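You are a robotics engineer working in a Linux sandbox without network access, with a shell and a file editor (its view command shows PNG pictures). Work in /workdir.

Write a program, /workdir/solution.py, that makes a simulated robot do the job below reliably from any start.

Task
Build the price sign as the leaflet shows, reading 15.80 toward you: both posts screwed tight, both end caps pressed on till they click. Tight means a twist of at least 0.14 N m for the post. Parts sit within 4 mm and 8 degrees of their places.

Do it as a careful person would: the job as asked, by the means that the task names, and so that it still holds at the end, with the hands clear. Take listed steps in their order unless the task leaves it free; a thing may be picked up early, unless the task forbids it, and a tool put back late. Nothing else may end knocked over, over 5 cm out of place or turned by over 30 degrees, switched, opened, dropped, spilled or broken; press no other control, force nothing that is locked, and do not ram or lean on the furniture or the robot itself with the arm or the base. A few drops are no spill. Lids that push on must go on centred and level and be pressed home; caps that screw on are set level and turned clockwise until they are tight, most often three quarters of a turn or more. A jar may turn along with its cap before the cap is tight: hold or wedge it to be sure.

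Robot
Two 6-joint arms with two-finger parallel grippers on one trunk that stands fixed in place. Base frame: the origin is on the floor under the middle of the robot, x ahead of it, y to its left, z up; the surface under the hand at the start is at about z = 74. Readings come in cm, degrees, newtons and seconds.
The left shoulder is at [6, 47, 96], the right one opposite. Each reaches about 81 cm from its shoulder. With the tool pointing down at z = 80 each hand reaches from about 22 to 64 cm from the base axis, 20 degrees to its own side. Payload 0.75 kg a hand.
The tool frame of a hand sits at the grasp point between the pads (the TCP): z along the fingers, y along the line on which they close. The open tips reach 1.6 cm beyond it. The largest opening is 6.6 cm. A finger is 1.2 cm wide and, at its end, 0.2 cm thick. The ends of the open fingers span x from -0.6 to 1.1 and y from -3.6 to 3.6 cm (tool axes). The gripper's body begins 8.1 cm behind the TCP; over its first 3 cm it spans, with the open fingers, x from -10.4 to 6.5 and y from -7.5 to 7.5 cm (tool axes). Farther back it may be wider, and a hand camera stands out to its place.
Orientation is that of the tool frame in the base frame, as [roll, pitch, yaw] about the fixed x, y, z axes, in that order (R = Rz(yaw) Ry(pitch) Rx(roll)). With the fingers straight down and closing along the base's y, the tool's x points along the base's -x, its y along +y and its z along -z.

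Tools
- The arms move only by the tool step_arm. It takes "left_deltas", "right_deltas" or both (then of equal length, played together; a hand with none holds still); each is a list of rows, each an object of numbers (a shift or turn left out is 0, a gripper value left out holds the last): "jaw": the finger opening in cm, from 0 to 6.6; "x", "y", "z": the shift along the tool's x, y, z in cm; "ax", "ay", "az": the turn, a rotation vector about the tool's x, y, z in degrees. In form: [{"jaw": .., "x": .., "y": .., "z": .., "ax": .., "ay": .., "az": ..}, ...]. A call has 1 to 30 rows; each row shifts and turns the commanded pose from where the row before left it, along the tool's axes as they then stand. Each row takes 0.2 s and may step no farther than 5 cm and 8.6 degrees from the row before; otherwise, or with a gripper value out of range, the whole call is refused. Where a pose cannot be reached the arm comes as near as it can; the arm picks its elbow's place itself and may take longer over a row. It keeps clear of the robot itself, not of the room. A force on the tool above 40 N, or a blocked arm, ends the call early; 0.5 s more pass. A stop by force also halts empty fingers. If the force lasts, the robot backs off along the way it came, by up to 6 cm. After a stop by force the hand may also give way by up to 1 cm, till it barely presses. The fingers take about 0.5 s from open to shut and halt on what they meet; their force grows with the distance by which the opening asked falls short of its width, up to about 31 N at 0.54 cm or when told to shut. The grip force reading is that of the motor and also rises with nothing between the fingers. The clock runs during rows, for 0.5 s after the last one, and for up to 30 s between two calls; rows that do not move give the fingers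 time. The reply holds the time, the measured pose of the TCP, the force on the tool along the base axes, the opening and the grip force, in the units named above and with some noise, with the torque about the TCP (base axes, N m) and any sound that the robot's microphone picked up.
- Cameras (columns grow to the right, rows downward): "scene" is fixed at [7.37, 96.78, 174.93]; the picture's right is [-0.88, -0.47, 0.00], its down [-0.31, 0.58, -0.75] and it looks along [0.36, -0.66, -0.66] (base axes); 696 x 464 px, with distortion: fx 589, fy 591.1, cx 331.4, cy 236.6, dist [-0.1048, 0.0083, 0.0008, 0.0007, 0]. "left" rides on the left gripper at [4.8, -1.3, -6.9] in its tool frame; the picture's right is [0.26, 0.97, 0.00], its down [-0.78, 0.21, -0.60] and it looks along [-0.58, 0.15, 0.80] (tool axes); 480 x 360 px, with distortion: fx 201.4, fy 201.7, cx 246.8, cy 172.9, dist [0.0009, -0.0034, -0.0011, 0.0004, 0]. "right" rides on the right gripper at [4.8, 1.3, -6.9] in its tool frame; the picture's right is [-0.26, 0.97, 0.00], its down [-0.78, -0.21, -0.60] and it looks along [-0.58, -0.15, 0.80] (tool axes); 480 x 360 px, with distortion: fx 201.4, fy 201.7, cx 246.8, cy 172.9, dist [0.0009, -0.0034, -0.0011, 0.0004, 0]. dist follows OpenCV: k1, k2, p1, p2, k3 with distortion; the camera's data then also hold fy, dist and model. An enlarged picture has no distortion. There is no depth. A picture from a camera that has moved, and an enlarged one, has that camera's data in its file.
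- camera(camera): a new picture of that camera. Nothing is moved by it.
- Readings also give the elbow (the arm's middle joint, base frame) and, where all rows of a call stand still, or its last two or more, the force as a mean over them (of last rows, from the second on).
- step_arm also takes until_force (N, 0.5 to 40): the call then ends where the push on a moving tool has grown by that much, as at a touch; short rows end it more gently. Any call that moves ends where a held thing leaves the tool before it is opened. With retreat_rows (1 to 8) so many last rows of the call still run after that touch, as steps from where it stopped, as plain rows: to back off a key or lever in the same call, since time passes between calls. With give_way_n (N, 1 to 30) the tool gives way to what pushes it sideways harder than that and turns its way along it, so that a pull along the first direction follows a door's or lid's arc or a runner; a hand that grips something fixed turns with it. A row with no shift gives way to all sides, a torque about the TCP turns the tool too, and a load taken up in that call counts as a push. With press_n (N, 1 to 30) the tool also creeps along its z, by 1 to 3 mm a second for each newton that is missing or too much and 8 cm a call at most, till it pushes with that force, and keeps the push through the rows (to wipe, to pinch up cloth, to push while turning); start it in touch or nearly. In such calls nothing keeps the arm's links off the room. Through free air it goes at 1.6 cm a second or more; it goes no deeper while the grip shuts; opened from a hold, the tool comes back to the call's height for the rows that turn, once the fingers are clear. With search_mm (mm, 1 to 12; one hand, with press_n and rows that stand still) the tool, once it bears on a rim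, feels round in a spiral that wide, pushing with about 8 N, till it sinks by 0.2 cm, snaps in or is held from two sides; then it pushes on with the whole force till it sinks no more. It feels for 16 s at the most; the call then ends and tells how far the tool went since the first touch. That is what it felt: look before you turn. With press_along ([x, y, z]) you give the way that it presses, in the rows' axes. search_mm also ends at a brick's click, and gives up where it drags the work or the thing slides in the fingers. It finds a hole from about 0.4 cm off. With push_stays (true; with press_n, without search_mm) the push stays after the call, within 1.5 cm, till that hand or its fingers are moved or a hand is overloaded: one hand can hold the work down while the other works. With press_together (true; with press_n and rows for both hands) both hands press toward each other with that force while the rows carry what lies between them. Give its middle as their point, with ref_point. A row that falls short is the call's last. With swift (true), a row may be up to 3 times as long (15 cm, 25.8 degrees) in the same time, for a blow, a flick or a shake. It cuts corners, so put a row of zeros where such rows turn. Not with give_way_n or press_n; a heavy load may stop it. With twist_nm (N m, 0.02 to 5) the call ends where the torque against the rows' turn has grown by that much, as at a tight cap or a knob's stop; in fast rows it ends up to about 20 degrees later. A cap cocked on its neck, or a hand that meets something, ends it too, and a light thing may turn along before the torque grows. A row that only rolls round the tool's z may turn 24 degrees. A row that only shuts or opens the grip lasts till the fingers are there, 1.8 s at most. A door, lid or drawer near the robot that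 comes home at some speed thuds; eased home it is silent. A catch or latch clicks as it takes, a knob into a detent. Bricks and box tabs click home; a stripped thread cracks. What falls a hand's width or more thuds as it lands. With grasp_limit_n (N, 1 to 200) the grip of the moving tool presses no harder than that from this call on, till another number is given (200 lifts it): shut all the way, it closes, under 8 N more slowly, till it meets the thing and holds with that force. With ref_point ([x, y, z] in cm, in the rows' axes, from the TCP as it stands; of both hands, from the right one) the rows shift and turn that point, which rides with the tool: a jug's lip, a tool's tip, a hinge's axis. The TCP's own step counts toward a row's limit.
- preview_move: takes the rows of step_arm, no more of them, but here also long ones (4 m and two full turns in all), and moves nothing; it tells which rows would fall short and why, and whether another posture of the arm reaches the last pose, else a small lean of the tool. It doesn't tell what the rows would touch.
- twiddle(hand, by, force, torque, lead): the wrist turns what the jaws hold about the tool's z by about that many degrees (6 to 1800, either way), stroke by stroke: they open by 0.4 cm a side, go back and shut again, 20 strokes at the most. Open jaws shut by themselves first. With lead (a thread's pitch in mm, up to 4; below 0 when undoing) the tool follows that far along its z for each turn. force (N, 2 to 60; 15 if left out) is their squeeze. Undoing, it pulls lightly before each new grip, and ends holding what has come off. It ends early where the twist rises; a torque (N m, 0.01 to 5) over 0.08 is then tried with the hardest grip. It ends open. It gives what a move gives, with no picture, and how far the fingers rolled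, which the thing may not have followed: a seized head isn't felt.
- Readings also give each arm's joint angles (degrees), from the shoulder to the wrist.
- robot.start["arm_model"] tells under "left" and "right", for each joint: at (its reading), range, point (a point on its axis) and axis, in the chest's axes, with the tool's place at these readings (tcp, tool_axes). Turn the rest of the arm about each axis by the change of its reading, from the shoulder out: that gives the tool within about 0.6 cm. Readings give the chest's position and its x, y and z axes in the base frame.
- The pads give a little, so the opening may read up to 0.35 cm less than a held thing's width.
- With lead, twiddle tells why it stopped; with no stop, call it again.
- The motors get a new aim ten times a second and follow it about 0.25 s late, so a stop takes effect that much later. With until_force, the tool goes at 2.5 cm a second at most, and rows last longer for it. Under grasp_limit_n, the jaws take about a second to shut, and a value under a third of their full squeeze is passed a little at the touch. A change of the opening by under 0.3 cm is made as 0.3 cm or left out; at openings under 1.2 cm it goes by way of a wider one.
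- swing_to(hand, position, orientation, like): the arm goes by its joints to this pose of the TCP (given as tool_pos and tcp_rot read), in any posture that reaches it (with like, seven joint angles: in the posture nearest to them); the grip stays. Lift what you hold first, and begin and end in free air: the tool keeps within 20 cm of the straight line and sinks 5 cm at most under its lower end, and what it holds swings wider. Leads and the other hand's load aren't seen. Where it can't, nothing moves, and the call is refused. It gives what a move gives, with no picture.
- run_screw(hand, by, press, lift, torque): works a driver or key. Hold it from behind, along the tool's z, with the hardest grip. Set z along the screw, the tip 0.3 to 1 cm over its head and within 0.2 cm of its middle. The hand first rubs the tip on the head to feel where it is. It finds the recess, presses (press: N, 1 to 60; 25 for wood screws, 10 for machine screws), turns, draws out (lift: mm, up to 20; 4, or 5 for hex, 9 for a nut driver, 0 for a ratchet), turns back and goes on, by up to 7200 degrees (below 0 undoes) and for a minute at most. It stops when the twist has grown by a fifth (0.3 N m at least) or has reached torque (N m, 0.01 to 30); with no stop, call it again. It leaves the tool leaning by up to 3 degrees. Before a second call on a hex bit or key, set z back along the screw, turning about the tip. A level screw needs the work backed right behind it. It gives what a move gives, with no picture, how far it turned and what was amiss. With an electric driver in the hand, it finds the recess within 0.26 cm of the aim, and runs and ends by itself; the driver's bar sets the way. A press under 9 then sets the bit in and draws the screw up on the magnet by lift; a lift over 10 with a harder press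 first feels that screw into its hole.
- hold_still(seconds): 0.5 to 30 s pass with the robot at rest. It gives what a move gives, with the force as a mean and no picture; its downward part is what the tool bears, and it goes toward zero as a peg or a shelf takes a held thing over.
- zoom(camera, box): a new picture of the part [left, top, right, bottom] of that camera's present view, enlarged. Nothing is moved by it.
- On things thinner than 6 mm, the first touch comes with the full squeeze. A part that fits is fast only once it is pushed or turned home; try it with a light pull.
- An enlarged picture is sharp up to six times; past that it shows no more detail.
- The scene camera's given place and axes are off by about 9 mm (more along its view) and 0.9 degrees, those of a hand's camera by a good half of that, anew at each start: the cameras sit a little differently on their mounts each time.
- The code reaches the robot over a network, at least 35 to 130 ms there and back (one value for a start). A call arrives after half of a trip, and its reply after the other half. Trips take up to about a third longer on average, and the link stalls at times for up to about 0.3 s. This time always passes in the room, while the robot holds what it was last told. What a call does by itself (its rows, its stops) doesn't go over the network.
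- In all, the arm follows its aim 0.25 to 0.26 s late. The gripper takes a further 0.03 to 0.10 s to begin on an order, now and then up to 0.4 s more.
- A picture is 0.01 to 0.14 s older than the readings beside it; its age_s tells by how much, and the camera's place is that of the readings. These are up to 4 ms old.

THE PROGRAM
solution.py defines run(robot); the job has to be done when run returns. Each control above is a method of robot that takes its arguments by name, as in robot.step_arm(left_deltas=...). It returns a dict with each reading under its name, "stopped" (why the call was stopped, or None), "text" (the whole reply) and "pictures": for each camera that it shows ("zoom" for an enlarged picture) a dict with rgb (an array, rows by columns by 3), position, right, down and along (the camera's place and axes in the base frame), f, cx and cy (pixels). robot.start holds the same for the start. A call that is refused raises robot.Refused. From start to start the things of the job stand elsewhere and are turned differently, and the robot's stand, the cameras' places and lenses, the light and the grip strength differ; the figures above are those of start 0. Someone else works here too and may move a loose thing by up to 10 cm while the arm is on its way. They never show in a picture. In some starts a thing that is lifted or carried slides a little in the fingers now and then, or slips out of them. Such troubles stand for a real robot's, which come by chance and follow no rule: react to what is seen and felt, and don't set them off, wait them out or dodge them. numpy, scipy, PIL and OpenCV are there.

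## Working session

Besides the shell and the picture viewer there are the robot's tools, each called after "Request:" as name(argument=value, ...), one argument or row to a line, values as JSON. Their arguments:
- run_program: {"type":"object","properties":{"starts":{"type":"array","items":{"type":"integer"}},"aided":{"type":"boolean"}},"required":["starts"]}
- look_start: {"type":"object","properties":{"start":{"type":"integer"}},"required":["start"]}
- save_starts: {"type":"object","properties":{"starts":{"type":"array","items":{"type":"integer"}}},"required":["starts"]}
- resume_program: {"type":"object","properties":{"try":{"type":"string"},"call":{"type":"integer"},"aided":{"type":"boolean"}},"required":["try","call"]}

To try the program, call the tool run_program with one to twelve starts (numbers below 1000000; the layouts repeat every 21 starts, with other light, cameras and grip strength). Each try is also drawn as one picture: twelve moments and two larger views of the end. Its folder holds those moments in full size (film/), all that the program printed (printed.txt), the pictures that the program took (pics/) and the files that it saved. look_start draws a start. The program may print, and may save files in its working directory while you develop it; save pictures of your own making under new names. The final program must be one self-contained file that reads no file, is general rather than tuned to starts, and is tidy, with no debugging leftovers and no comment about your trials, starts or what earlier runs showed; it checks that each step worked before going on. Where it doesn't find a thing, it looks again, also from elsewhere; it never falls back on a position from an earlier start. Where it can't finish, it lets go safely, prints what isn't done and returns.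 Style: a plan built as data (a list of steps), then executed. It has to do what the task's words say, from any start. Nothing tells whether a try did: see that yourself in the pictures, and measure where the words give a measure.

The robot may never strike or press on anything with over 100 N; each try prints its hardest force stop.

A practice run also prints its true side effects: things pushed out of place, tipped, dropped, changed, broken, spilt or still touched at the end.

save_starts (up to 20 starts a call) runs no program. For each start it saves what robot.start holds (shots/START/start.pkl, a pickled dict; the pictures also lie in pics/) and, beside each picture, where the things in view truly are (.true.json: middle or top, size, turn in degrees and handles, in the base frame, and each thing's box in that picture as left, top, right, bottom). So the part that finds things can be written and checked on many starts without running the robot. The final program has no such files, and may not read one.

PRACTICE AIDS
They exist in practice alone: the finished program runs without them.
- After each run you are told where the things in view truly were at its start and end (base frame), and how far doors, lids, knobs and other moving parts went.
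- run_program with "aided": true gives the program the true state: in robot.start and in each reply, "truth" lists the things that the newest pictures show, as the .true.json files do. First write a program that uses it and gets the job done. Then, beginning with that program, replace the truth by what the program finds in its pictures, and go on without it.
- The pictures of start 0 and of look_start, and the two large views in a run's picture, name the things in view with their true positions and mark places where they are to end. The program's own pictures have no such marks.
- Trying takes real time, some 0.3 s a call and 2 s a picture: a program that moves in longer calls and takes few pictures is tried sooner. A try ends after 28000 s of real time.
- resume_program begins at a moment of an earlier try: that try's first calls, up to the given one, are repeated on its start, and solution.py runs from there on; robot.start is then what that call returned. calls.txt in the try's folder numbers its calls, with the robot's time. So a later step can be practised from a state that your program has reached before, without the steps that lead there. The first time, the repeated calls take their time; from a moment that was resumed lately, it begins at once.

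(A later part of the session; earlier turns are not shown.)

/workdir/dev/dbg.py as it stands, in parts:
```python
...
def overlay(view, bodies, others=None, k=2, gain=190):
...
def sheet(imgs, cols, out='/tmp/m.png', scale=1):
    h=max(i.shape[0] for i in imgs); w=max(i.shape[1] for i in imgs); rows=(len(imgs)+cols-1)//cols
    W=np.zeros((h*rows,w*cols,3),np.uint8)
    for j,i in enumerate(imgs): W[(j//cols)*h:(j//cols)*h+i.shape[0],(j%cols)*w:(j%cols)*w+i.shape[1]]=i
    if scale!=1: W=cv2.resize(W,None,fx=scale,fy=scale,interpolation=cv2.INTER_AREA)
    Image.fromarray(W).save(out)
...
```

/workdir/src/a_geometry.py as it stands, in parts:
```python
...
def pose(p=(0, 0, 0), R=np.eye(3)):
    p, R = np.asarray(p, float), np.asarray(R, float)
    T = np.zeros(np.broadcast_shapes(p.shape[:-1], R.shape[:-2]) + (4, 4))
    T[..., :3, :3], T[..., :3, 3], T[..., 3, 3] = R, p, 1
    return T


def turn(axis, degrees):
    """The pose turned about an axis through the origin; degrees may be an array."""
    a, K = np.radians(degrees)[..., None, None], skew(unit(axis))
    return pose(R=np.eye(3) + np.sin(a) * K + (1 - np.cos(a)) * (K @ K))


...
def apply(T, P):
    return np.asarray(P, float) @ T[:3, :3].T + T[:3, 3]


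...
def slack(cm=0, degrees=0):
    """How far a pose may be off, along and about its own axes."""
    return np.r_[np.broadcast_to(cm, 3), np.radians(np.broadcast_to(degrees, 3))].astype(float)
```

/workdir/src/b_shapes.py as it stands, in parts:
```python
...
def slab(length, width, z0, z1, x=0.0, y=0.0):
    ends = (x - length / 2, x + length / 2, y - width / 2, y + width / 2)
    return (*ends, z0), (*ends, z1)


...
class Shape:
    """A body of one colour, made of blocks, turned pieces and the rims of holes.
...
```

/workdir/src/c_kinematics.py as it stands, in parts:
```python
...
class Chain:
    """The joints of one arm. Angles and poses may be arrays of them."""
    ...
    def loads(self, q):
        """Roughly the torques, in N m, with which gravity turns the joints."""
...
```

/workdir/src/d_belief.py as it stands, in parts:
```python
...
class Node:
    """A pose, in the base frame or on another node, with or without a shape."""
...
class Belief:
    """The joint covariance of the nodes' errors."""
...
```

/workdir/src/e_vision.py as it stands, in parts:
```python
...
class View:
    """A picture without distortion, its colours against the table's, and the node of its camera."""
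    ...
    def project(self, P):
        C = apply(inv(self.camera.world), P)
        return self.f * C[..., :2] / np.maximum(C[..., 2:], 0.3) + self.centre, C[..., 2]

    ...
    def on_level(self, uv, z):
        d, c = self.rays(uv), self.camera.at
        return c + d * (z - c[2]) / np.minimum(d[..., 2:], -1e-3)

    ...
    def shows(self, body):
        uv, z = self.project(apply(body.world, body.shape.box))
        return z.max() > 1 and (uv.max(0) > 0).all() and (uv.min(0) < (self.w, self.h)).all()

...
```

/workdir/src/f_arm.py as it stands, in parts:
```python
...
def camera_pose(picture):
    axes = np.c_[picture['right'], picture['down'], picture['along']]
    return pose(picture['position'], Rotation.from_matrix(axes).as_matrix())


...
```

View /tmp/m.png

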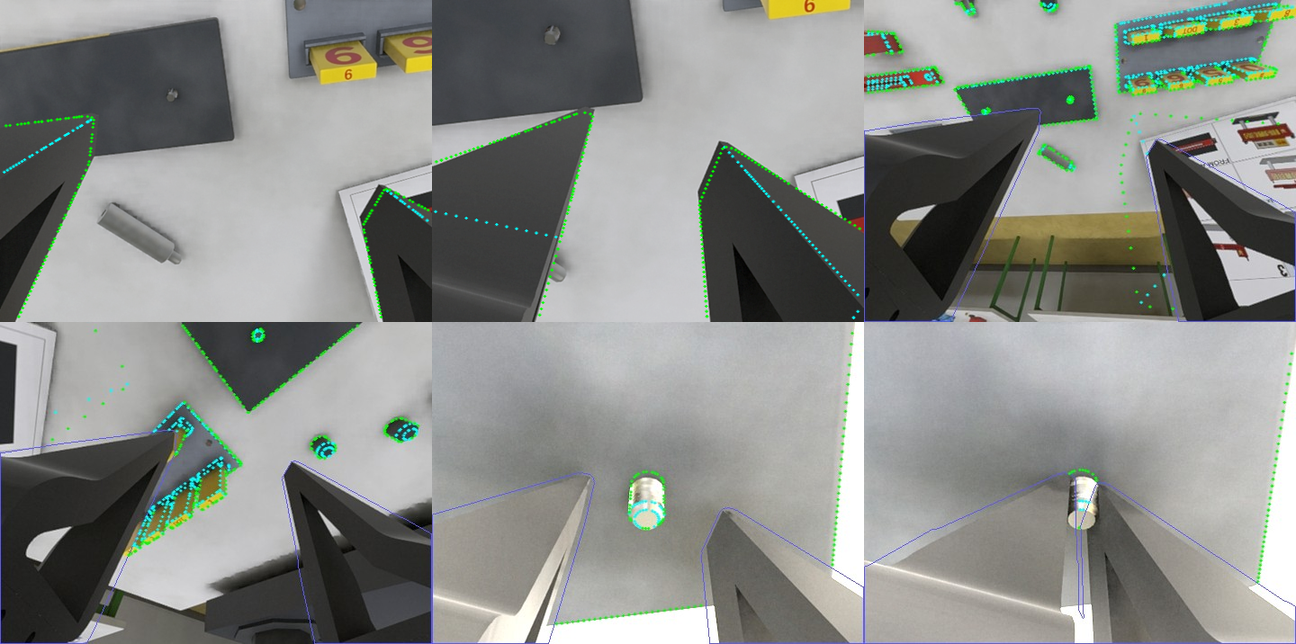

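```bash
cd /workdir; cat > dev/t_lag2.py <<'E'
import sys; sys.path.insert(0,'/workdir/dev')
from dbg import *
np.set_printoptions(precision=3)
for run in sys.argv[1:]:
  D=pickle.load(open(f'runs/{run}/lag.pkl','rb')); print(run,len(D))
  for j in range(6):
    o=''
    for s in (1,-1):
        R=[]
        for side,q0,p,aim,q,held in D:
            p=np.vstack([q0,p]); d=np.diff(p[:,j])
            k=len(d)
            while k>0 and d[k-1]*s>0: k-=1
            if d[k:].sum()*s>1.0 and not held: R.append((Chain(side).loads(q)[j],(aim-q)[j],(p[-1]-q)[j],abs(d[-1])))
        R=np.array(R)
        if len(R)<3: continue
        A=np.c_[np.ones(len(R)),R[:,0]] if j in (1,2,4) else np.ones((len(R),1)); c=np.linalg.lstsq(A,R[:,1],rcond=None)[0]
        o+=f' | {s:+d} n{len(R)} {c} sd {np.std(R[:,1]-A@c):.2f} tau {R[:,0].mean():.1f}+-{R[:,0].std():.1f} lag {R[:,1].mean():.2f} miss {R[:,2].mean():.2f}+-{R[:,2].std():.2f}'
    print(' J',j+1,o)
E
python3 dev/t_lag2.py 013_start15; rm -f /tmp/m.png; python3 - <<'E'
import sys; sys.path.insert(0,'/workdir/dev')
from dbg import *
S=pickle.load(open('runs/013_start15/views.pkl','rb')); print([(i,s['tag']) for i,s in enumerate(S)])
E
```

```text
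013_start15 32
 J 1  | +1 n14 [0.325] sd 0.38 tau 0.0+-0.0 lag 0.32 miss 0.18+-0.38 | -1 n14 [-0.185] sd 0.24 tau 0.0+-0.0 lag -0.18 miss -0.04+-0.24
 J 2  | +1 n18 [-0.456  0.029] sd 0.17 tau 8.8+-1.2 lag -0.20 miss 0.03+-0.20 | -1 n14 [-0.586 -0.218] sd 0.07 tau 5.7+-3.2 lag -1.83 miss -0.30+-0.07
 J 3  | +1 n17 [ 0.851 -0.19 ] sd 0.19 tau 3.8+-0.5 lag 0.14 miss 0.11+-0.20 | -1 n14 [ 0.518 -0.346] sd 0.27 tau 4.1+-0.2 lag -0.89 miss -0.14+-0.28
 J 4  | +1 n8 [0.101] sd 0.42 tau 0.0+-0.0 lag 0.10 miss -0.05+-0.42 | -1 n7 [-0.199] sd 0.18 tau 0.0+-0.0 lag -0.20 miss -0.05+-0.18
 J 5  | +1 n10 [ 0.343 -0.117] sd 0.21 tau 0.1+-0.2 lag 0.33 miss 0.16+-0.21 | -1 n20 [-0.086 -0.171] sd 0.26 tau 0.1+-0.1 lag -0.11 miss 0.08+-0.26
 J 6  | +1 n14 [0.039] sd 0.47 tau 0.0+-0.0 lag 0.04 miss -0.13+-0.47 | -1 n13 [-0.333] sd 0.41 tau 0.0+-0.0 lag -0.33 miss -0.16+-0.41
[(0, 'rack'), (1, 'rack'), (2, 'leaflet'), (3, 'cap'), (4, 'capz'), (5, 'frame'), (6, 'framez'), (7, 'frame'), (8, 'framez'), (9, 'frame'), (10, 'framez'), (11, 'frame'), (12, 'framez'), (13, 'frame'), (14, 'rail'), (15, 'railz'), (16, 'card'), (17, 'scene'), (18, 'scenez')]
```

```bash
cd /workdir; python3 - <<'E'
import sys; sys.path.insert(0,'/workdir/dev')
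from dbg import *
D=pickle.load(open('runs/013_start15/lag.pkl','rb'))
for side,q0,p,aim,q,held in D:
    print(side[0],len(p),q.round(0),'last',(p[-1]-p[-2]).round(1),'miss',(p[-1]-q).round(2))
E
sed -n 1,12p runs/013_start15/calls.txt | cut -c1-400
```

```text
r 22 [-59. -45. 140.  -0.  70.   0.] last [-3.9 -2.3  2.5 -0.  -0.7 -1.8] miss [-0.7  -0.3   0.16  0.32 -0.16 -0.49]
l 9 [27. 25. 63. -0. 93.  1.] last [-2.   0.7 -0.4  0.  -0.3 -3.5] miss [-0.09 -0.07 -0.01  0.09 -0.22 -0.1 ]
l 16 [ 25.  24.  84. -17.  78.  98.] last [-0.1 -0.   0.7 -0.6 -0.5  3.4] miss [-0.02 -0.25  0.24 -0.17 -0.16  0.3 ]
l 31 [  15.   20.   97.   27.   48. -118.] last [-0.2  0.1  0.2  0.8 -0.5 -3.9] miss [ 0.04 -0.11  0.02 -0.04  0.07  0.08]
l 39 [ 27.  37.  69.  -3.  75. 150.] last [ 0.2  0.6 -0.4 -0.4  0.3  3.4] miss [-0.03 -0.06 -0.05  0.22  0.19  0.06]
l 24 [  9.   5. 128.  -1.  24.  -4.] last [-0.4 -0.5  1.4  0.  -1.2 -3.6] miss [ 0.02 -0.46  0.13 -0.7  -0.2   0.53]
l 27 [  38.   55.   36.  -13.   91. -134.] last [ 0.6  1.5 -1.8 -0.2  1.3 -2.5] miss [-0.01  0.33 -0.67 -0.03  0.63 -0.27]
l 45 [ -3.  25. 106.  -2.  51.  86.] last [-0.5  0.2  0.6  0.1 -0.5  2.7] miss [-0.09  0.06 -0.24 -0.24  0.27 -0.  ]
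l 33 [ 24.  25. 106.  -4.  41. -88.] last [ 0.4  0.4  0.  -0.  -0.2 -2.7] miss [-0.12  0.06 -0.07  0.07  0.15 -0.45]
l 33 [ 28.  35.  29. -33. 103. 113.] last [ 0.1  0.9 -1.4 -0.4  0.9  2.9] miss [-0.07  0.42 -0.77 -0.1   0.2  -0.68]
l 14 [ 38.  20. 120.  -1.  22.  85.] last [ 0.4 -0.6  3.6  1.3 -3.3 -1.1] miss [-0.21 -0.31  0.35  0.82 -0.43 -1.15]
l 19 [-60. -45. 140.   0.  70.  -0.] last [-3.9 -2.6  0.8  0.1  1.9 -3.4] miss [ 0.47 -0.34 -0.02 -0.42 -0.15  0.5 ]
r 18 [36.  9. 86.  0. 85.  2.] last [ 2.3  1.3 -1.3  0.   0.4  0. ] miss [ 0.07 -0.07  0.03 -0.2   0.04 -0.18]
r 14 [  19.   15.   99.   15.   70. -101.] last [-0.6  0.2  0.5  0.6 -0.6 -4. ] miss [-0.07  0.03 -0.04  0.17 -0.01 -0.2 ]
r 27 [ 49.  20.  93. -18.  63. 106.] last [ 0.6  0.1 -0.1 -0.7 -0.1  4. ] miss [ 0.17  0.04 -0.1  -0.38  0.07  0.55]
r 38 [  34.   36.   74.    1.   80. -149.] last [-0.2  0.2 -0.2  0.3  0.2 -3.4] miss [-0.02 -0.16  0.11  0.07  0.06 -0.27]
r 25 [ 35.  -1. 139.   2.  17.  -0.] last [ 0.  -0.8  1.4  0.  -1.3  3.1] miss [-0.04 -0.41  0.07 -0.57  0.23  0.32]
r 24 [ 26.  33.  79.  12.  69. 130.] last [-0.2  0.8 -1.4  0.2  1.2  3. ] miss [ 0.15 -0.09  0.08 -0.05 -0.07  0.36]
r 38 [ 42.  25.  97.   1.  53. -88.] last [ 0.2 -0.1  0.2 -0.1 -0.2 -2.9] miss [ 0.1  -0.2  -0.1   0.05  0.09 -0.08]
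r 5 [ 30.  12. 117.   0.  51. -87.] last [-1.6 -1.6  2.5 -0.  -0.3  0.1] miss [ 0.03 -0.31  0.13  0.15  0.25  0.12]
r 27 [40. 26. 94.  1. 60. 90.] last [ 0.2  0.3 -0.4  0.   0.2  3.4] miss [-0.04 -0.12 -0.05 -0.03  0.1  -0.04]
r 6 [ 27.  10. 120.   1.  50.  90.] last [-1.4 -1.7  2.7 -0.  -1.   0. ] miss [ 0.03 -0.34  0.22 -0.   -0.17 -0.06]
r 17 [ 35.  -3. 125.   1.  43.   1.] last [ 0.3 -0.4  0.1  0.  -0.2 -2.8] miss [ 0.11 -0.34  0.01 -0.06  0.01 -0.26]
r 18 [ 20.  25. 101.   1.  54.  90.] last [-0.5  0.8 -0.7 -0.   0.3  2.6] miss [-0.2  -0.17 -0.15  0.04  0.31 -0.24]
r 30 [ 27.  33.  77.   0.  49. -88.] last [ 0.1  0.1 -0.4 -0.  -0.1 -3.1] miss [ 0.04 -0.29  0.25 -0.02  0.09  0.06]
r 28 [-60. -45. 140.  -0.  70.  -0.] last [-1.6 -1.4  1.2 -0.   0.4  1.6] miss [-0.19 -0.23 -0.27  0.26  0.3   0.12]
l 26 [31. 44. 70. -3. 57. -1.] last [ 0.   2.3 -0.9  0.   0.   0. ] miss [-0.09  0.21 -0.19  0.18  0.05 -0.06]
l 4 [31. 49. 68. -3. 54. -1.] last [-0.   0.8 -0.4  0.  -0.5 -0. ] miss [ 0.    0.13 -0.35 -0.05  0.25  0.07]
l 3 [31. 51. 67. -3. 54. -1.] last [ 0.   0.5 -0.4 -0.  -0.2  0. ] miss [ 0.1   0.46 -0.09 -0.08 -0.2  -0.33]
l 4 [32. 46. 76. -4. 48.  2.] last [ 0.3 -0.8  1.5 -0.1 -0.8  0.3] miss [ 0.58 -0.25  0.41  0.75  0.51 -0.94]
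l 5 [33. 42. 85. -5. 44.  4.] last [ 0.3 -0.5  1.   0.  -0.4  0.2] miss [ 1.01 -0.2   0.28  0.55  0.63 -0.38]
l 5 [35. 38. 92. -6. 40.  7.] last [ 0.4 -0.5  0.9 -0.  -0.4  0.3] miss [ 0.98 -0.31  0.44  1.09  0.42 -1.07]
1 0.9 s swing_to
2 1.7 s swing_to
3 6.8 s step_arm
4 9.2 s step_arm
5 10.1 s step_arm
6 10.2 s zoom
7 11.6 s step_arm
8 11.8 s zoom
9 13.0 s step_arm
10 13.1 s zoom
11 17.5 s step_arm
12 17.6 s zoom
```

```bash
cd /workdir; rm -f /tmp/m.png; cat > dev/stored.py <<'E'
from dbg import *
import b_shapes as B
def load(run):
    S=pickle.load(open(f'/workdir/runs/{run}/views.pkl','rb')); out=[]
    for s in S:
        v=View(s['raw'].astype(np.float32),s['f'],s['centre'],Node('cam',s['T']),s['blind'])
        sh=lambda n: getattr(B,'TILE' if n.startswith('tile') else n.upper(),None)
        v.things=[Node(n,T,sh(n)) for n,T in s['things'] if sh(n) is not None and n!='leaflet']; v.tag=s['tag']; out.append(v)
    return out
def plain(v,k=1): return cv2.resize(np.clip((v.raw.clip(0)**0.75)*200,0,255).astype(np.uint8),None,fx=k,fy=k,interpolation=cv2.INTER_CUBIC)
E
python3 - <<'E'
import sys; sys.path.insert(0,'/workdir/dev')
from stored import *
V=load('013_start15')
sheet([overlay(V[i],V[i].things,k=1.4) for i in (6,8,12,15)]+[plain(V[4],1.4),overlay(V[1],V[1].things,k=1.4)],2)
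E
```

```text
(no output)
```

View /tmp/m.png

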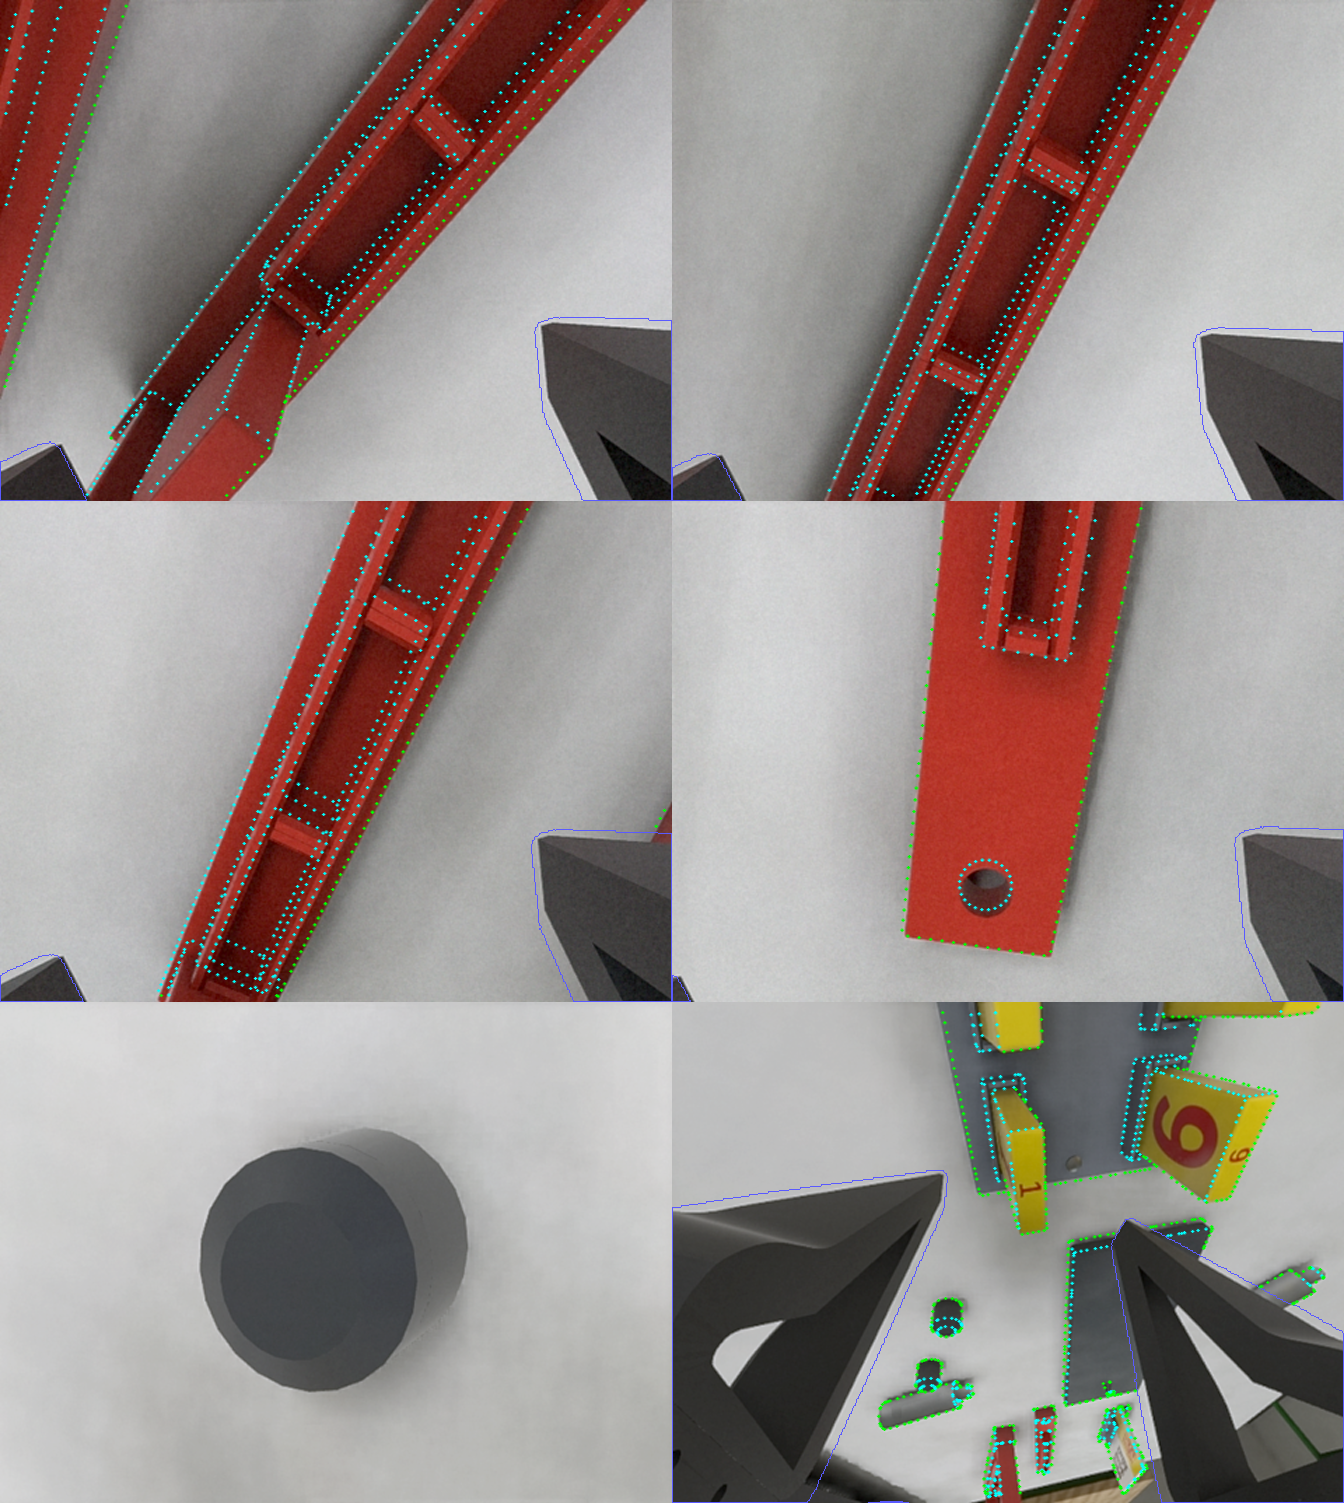

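```bash
cd /workdir; rm -f /tmp/m.png; cat >> dev/stored.py <<'E'
def refit(v,name,shape=None,cm=0.3,deg=1.0,extra=()):
    b=Belief(); body=[t for t in v.things if t.name==name][0]
    if shape is not None: body.shape=shape
    b.add(body,slack(cm,deg)); m=fit(b,v,[body],[t for t in v.things if v.shows(t)]); return body,m
def rectify(v,W,o,a,b,ra,rb,S,tick=1.0,gain=330):
    A=np.arange(ra[0],ra[1],1/S); Bv=np.arange(rb[1],rb[0],-1/S)
    P=np.array(o,float)+A[None,:,None]*np.array(a)+Bv[:,None,None]*np.array(b)
    uv=v.project(apply(W,P))[0].astype(np.float32)
    im=cv2.remap(v.raw,uv[...,0],uv[...,1],cv2.INTER_CUBIC); im=np.clip(im.clip(0)**0.8*gain,0,255).astype(np.uint8).copy()
    for k in np.arange(np.ceil(ra[0]/tick)*tick,ra[1],tick):
        x=min(int(round((k-ra[0])*S)),len(A)-1); im[::6,x]=(0,255,255); cv2.putText(im,'%g'%k,(x+1,10),0,0.38,(0,0,255))
    for k in np.arange(np.ceil(rb[0]/tick)*tick,rb[1],tick):
        y=min(int(round((rb[1]-k)*S)),len(Bv)-1); im[y,::6]=(0,255,255); cv2.putText(im,'%g'%k,(0,y-1),0,0.38,(0,0,255))
    return im
E
python3 - <<'E'
import sys; sys.path.insert(0,'/workdir/dev')
from stored import *
V=load('013_start15')
sx=[-6.3+4.2*i for i in range(5)]
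FR = Shape('red', [slab(29, 2.8, 0, 2), slab(3.6, 1.0, 2, 8.2, -10.5)] + [slab(1.6, 2.4, 2, 8.4, s * 13.5) for s in (-1, 1)], lathes=[(s * PIN_X, 0, [(8.4, 0.4), (10.7, 0.4), (11.1, 0.22)]) for s in (-1, 1)])
ims=[]
for i in (5,7,9,11):
    b,m=refit(V[i],'frame',FR); print(m.values(), apply(inv(b.world),V[i].camera.at))
    x0=-10 if i in (5,9) else 2.5
    ims.append(rectify(V[i+1],b.world,(0,0,3.2),X,Y,(x0,x0+11),(-1.5,1.5),100))
sheet(ims,1)
E
```

```text
dict_values([0.9549673437317715]) [-2.69  2.   19.21]
dict_values([0.9814814814814815]) [ 9.92  1.91 19.44]
dict_values([0.961991227653801]) [-9.85 -2.59 19.8 ]
dict_values([0.9541168283542683]) [ 3.17 -1.68 19.36]
```

View /tmp/m.png

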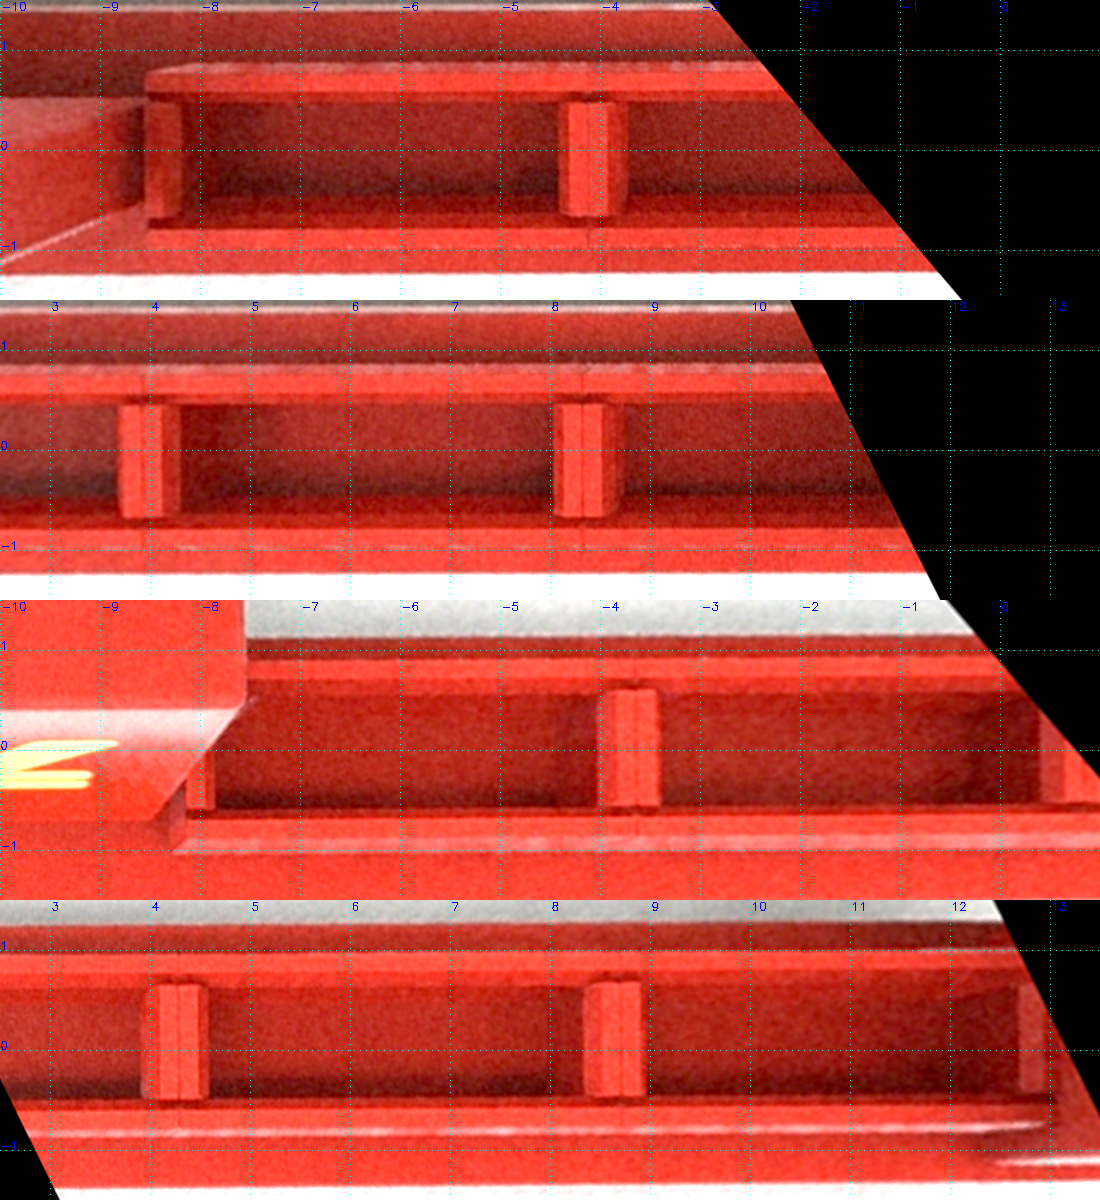

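```bash
cd /workdir; rm -f /tmp/m.png; python3 - <<'E'
import sys; sys.path.insert(0,'/workdir/dev')
from stored import *
V=load('013_start15')
FR = Shape('red', [slab(29, 2.8, 0, 2), slab(3.6, 1.0, 2, 8.2, -10.5)] + [slab(1.6, 2.4, 2, 8.4, s * 13.5) for s in (-1, 1)], lathes=[(s * PIN_X, 0, [(8.4, 0.4), (10.7, 0.4), (11.1, 0.22)]) for s in (-1, 1)])
ims=[]
for i in (5,7,9,11):
    b,m=refit(V[i],'frame',FR)
    x0=-10 if i in (5,9) else 2.5
    ims.append(rectify(V[i+1],b.world,(0,0,4.0),X,Y,(x0,x0+11),(-1.1,1.1),100,gain=300))
for i in (13,16):
    b,m=refit(V[i],'frame',FR); c=apply(inv(b.world),V[i].camera.at); print(m.values(),c)
    ims.append(rectify(V[i],b.world,(0,np.sign(c[1])*0.9,0),X,Z,(-15.5,15.5),(-.5,6),35,gain=300))
sheet(ims,1)
E
```

```text
dict_values([0.908531922655992]) [ 7.21 -8.57 24.09]
dict_values([]) [-0.25 16.57 22.03]
```

View /tmp/m.png

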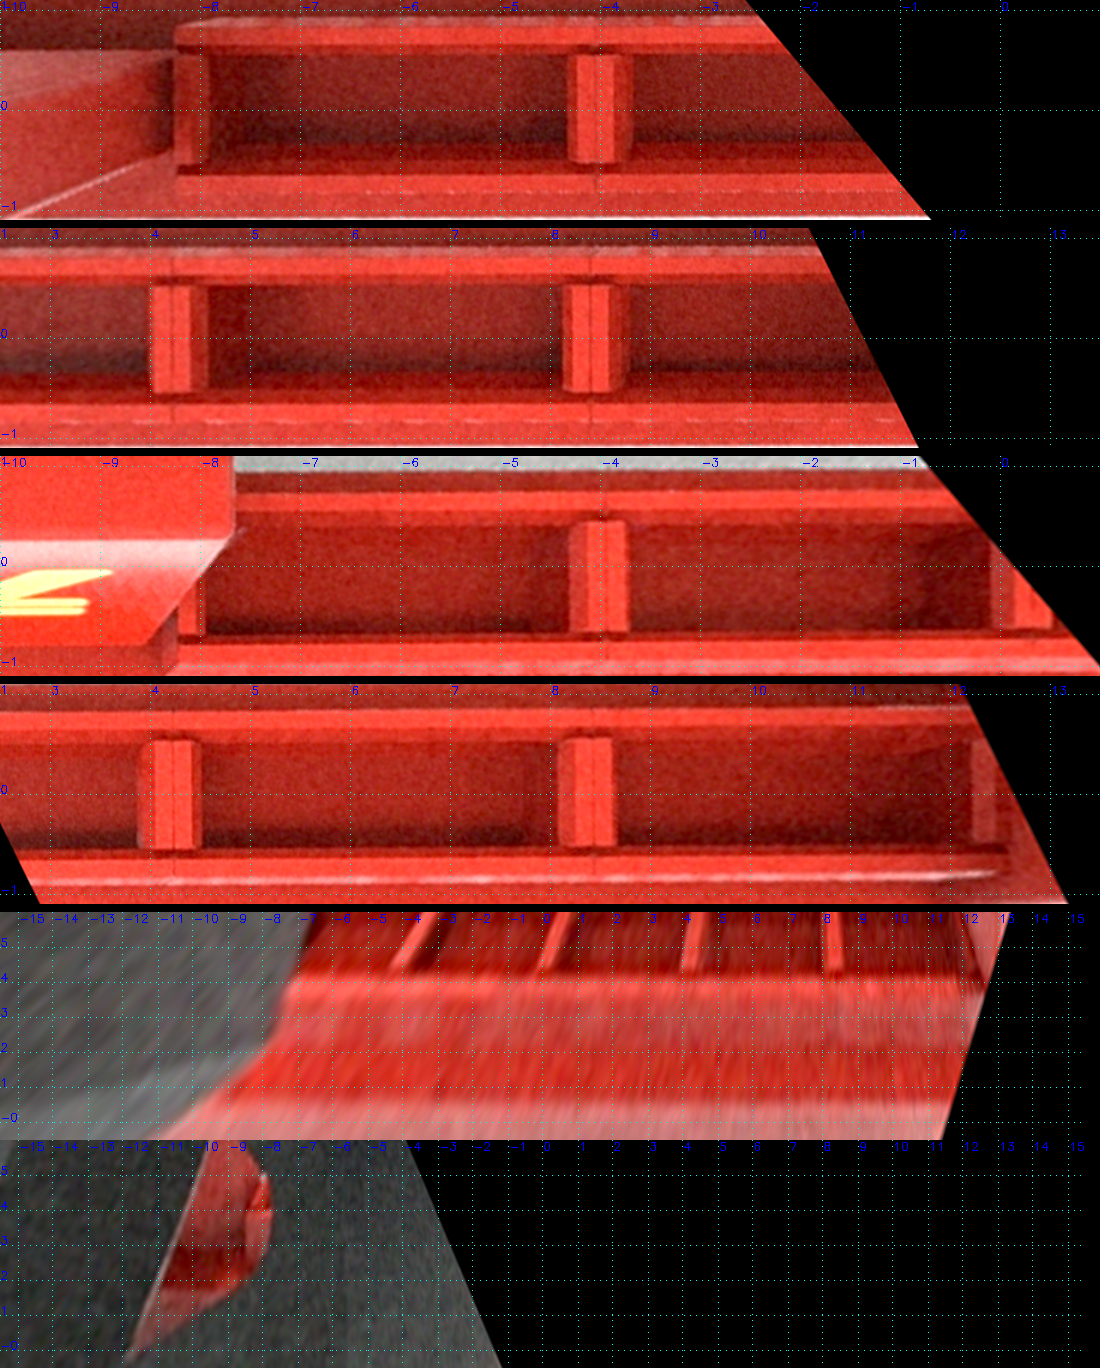

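```bash
cd /workdir; rm -f /tmp/m.png; python3 - <<'E'
import sys; sys.path.insert(0,'/workdir/dev')
from stored import *
V=load('013_start15')
ims=[plain(V[18]),np.array(Image.open('shots/7/pics/000_scene.png').convert('RGB'))]
for n in (3,12): ims.append(np.array(Image.open(f'shots/{n}/pics/000_scene.png').convert('RGB')))
sheet(ims,2)
E
```

```text
(no output)
```

View /tmp/m.png

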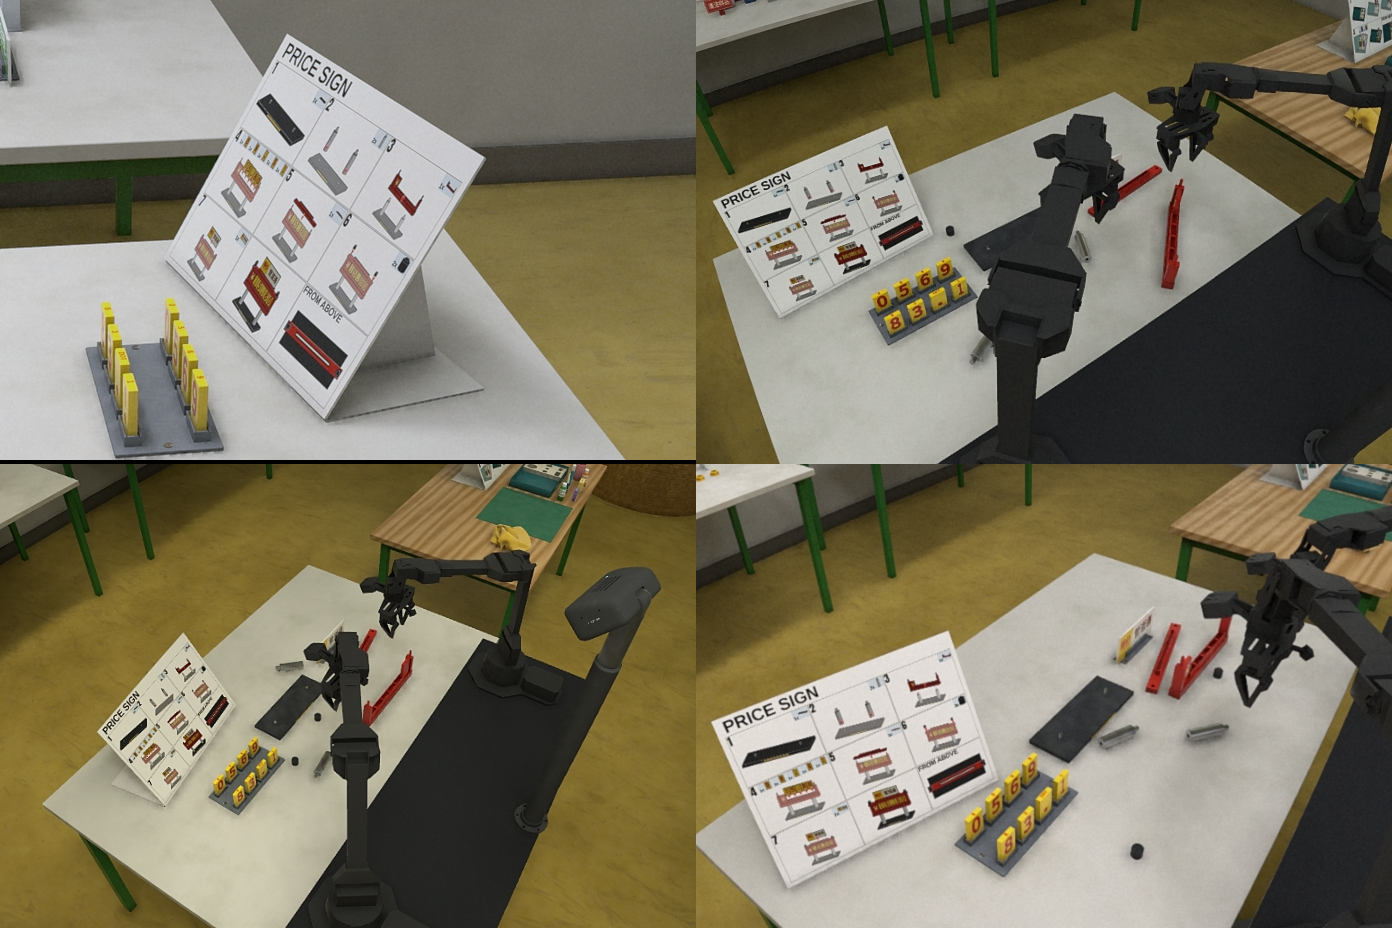

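```bash
cd /workdir; python3 - <<'E'
import sys; sys.path.insert(0,'/workdir/dev')
from stored import *
from scipy.optimize import least_squares
V=load('013_start15'); v=V[18]
def solve(proj,px):
    def res(p):
        W=pose((p[0],p[1],74.2))@turn(Z,p[2])@turn(X,-p[3]); P=apply(W,[(-p[4]/2,0,0),(p[4]/2,0,0),(-p[4]/2,0,p[5]),(p[4]/2,0,p[5])])
        return (proj(P)-px).ravel()
    r=least_squares(res,[65,48,-100,25,36,28]); return r.x,r.cost
print(solve(lambda P:v.project(P)[0],np.array([(165,261),(326,420),(287,35),(485,158)])), v.on_level([(483,389)],74))
for n,px in ((7,[(779-696,318),(932-696,234),(712-696,201),(887-696,126)]),(3,[(166,807-464),(236,710-464),(97,733-464),(184,632-464)]),(12,[(787-696,888-464),(999-696,783-464),(711-696,720-464),(948-696,631-464)])):
    c=pickle.load(open(f'shots/{n}/start.pkl','rb'))['pictures']['scene']; T=camera_pose(c)
    def proj(P):
        C=apply(inv(T),P); r=C[:,:2]/C[:,2:]; return r*(1+c['dist'][0]*(r**2).sum(1))[:,None]*(c['f'],c['fy'])+(c['cx'],c['cy'])
    print(n,solve(proj,np.array(px)))
E
```

```text
(array([ 62.29,  53.  , -76.36,  29.79,  41.89,  30.31]), np.float64(0.19909818641802496)) [[85.78 37.1  74.  ]]
7 (array([ 74.45,  47.05, -85.61,  27.96,  42.63,  30.24]), np.float64(0.17926938210392726))
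3 (array([ 74.7 ,  27.16, -79.78,  27.48,  41.58,  31.08]), np.float64(4.39424179504526))
12 (array([  75.83,   55.69, -107.97,   30.59,   42.16,   30.59]), np.float64(0.38211419010178344))
```

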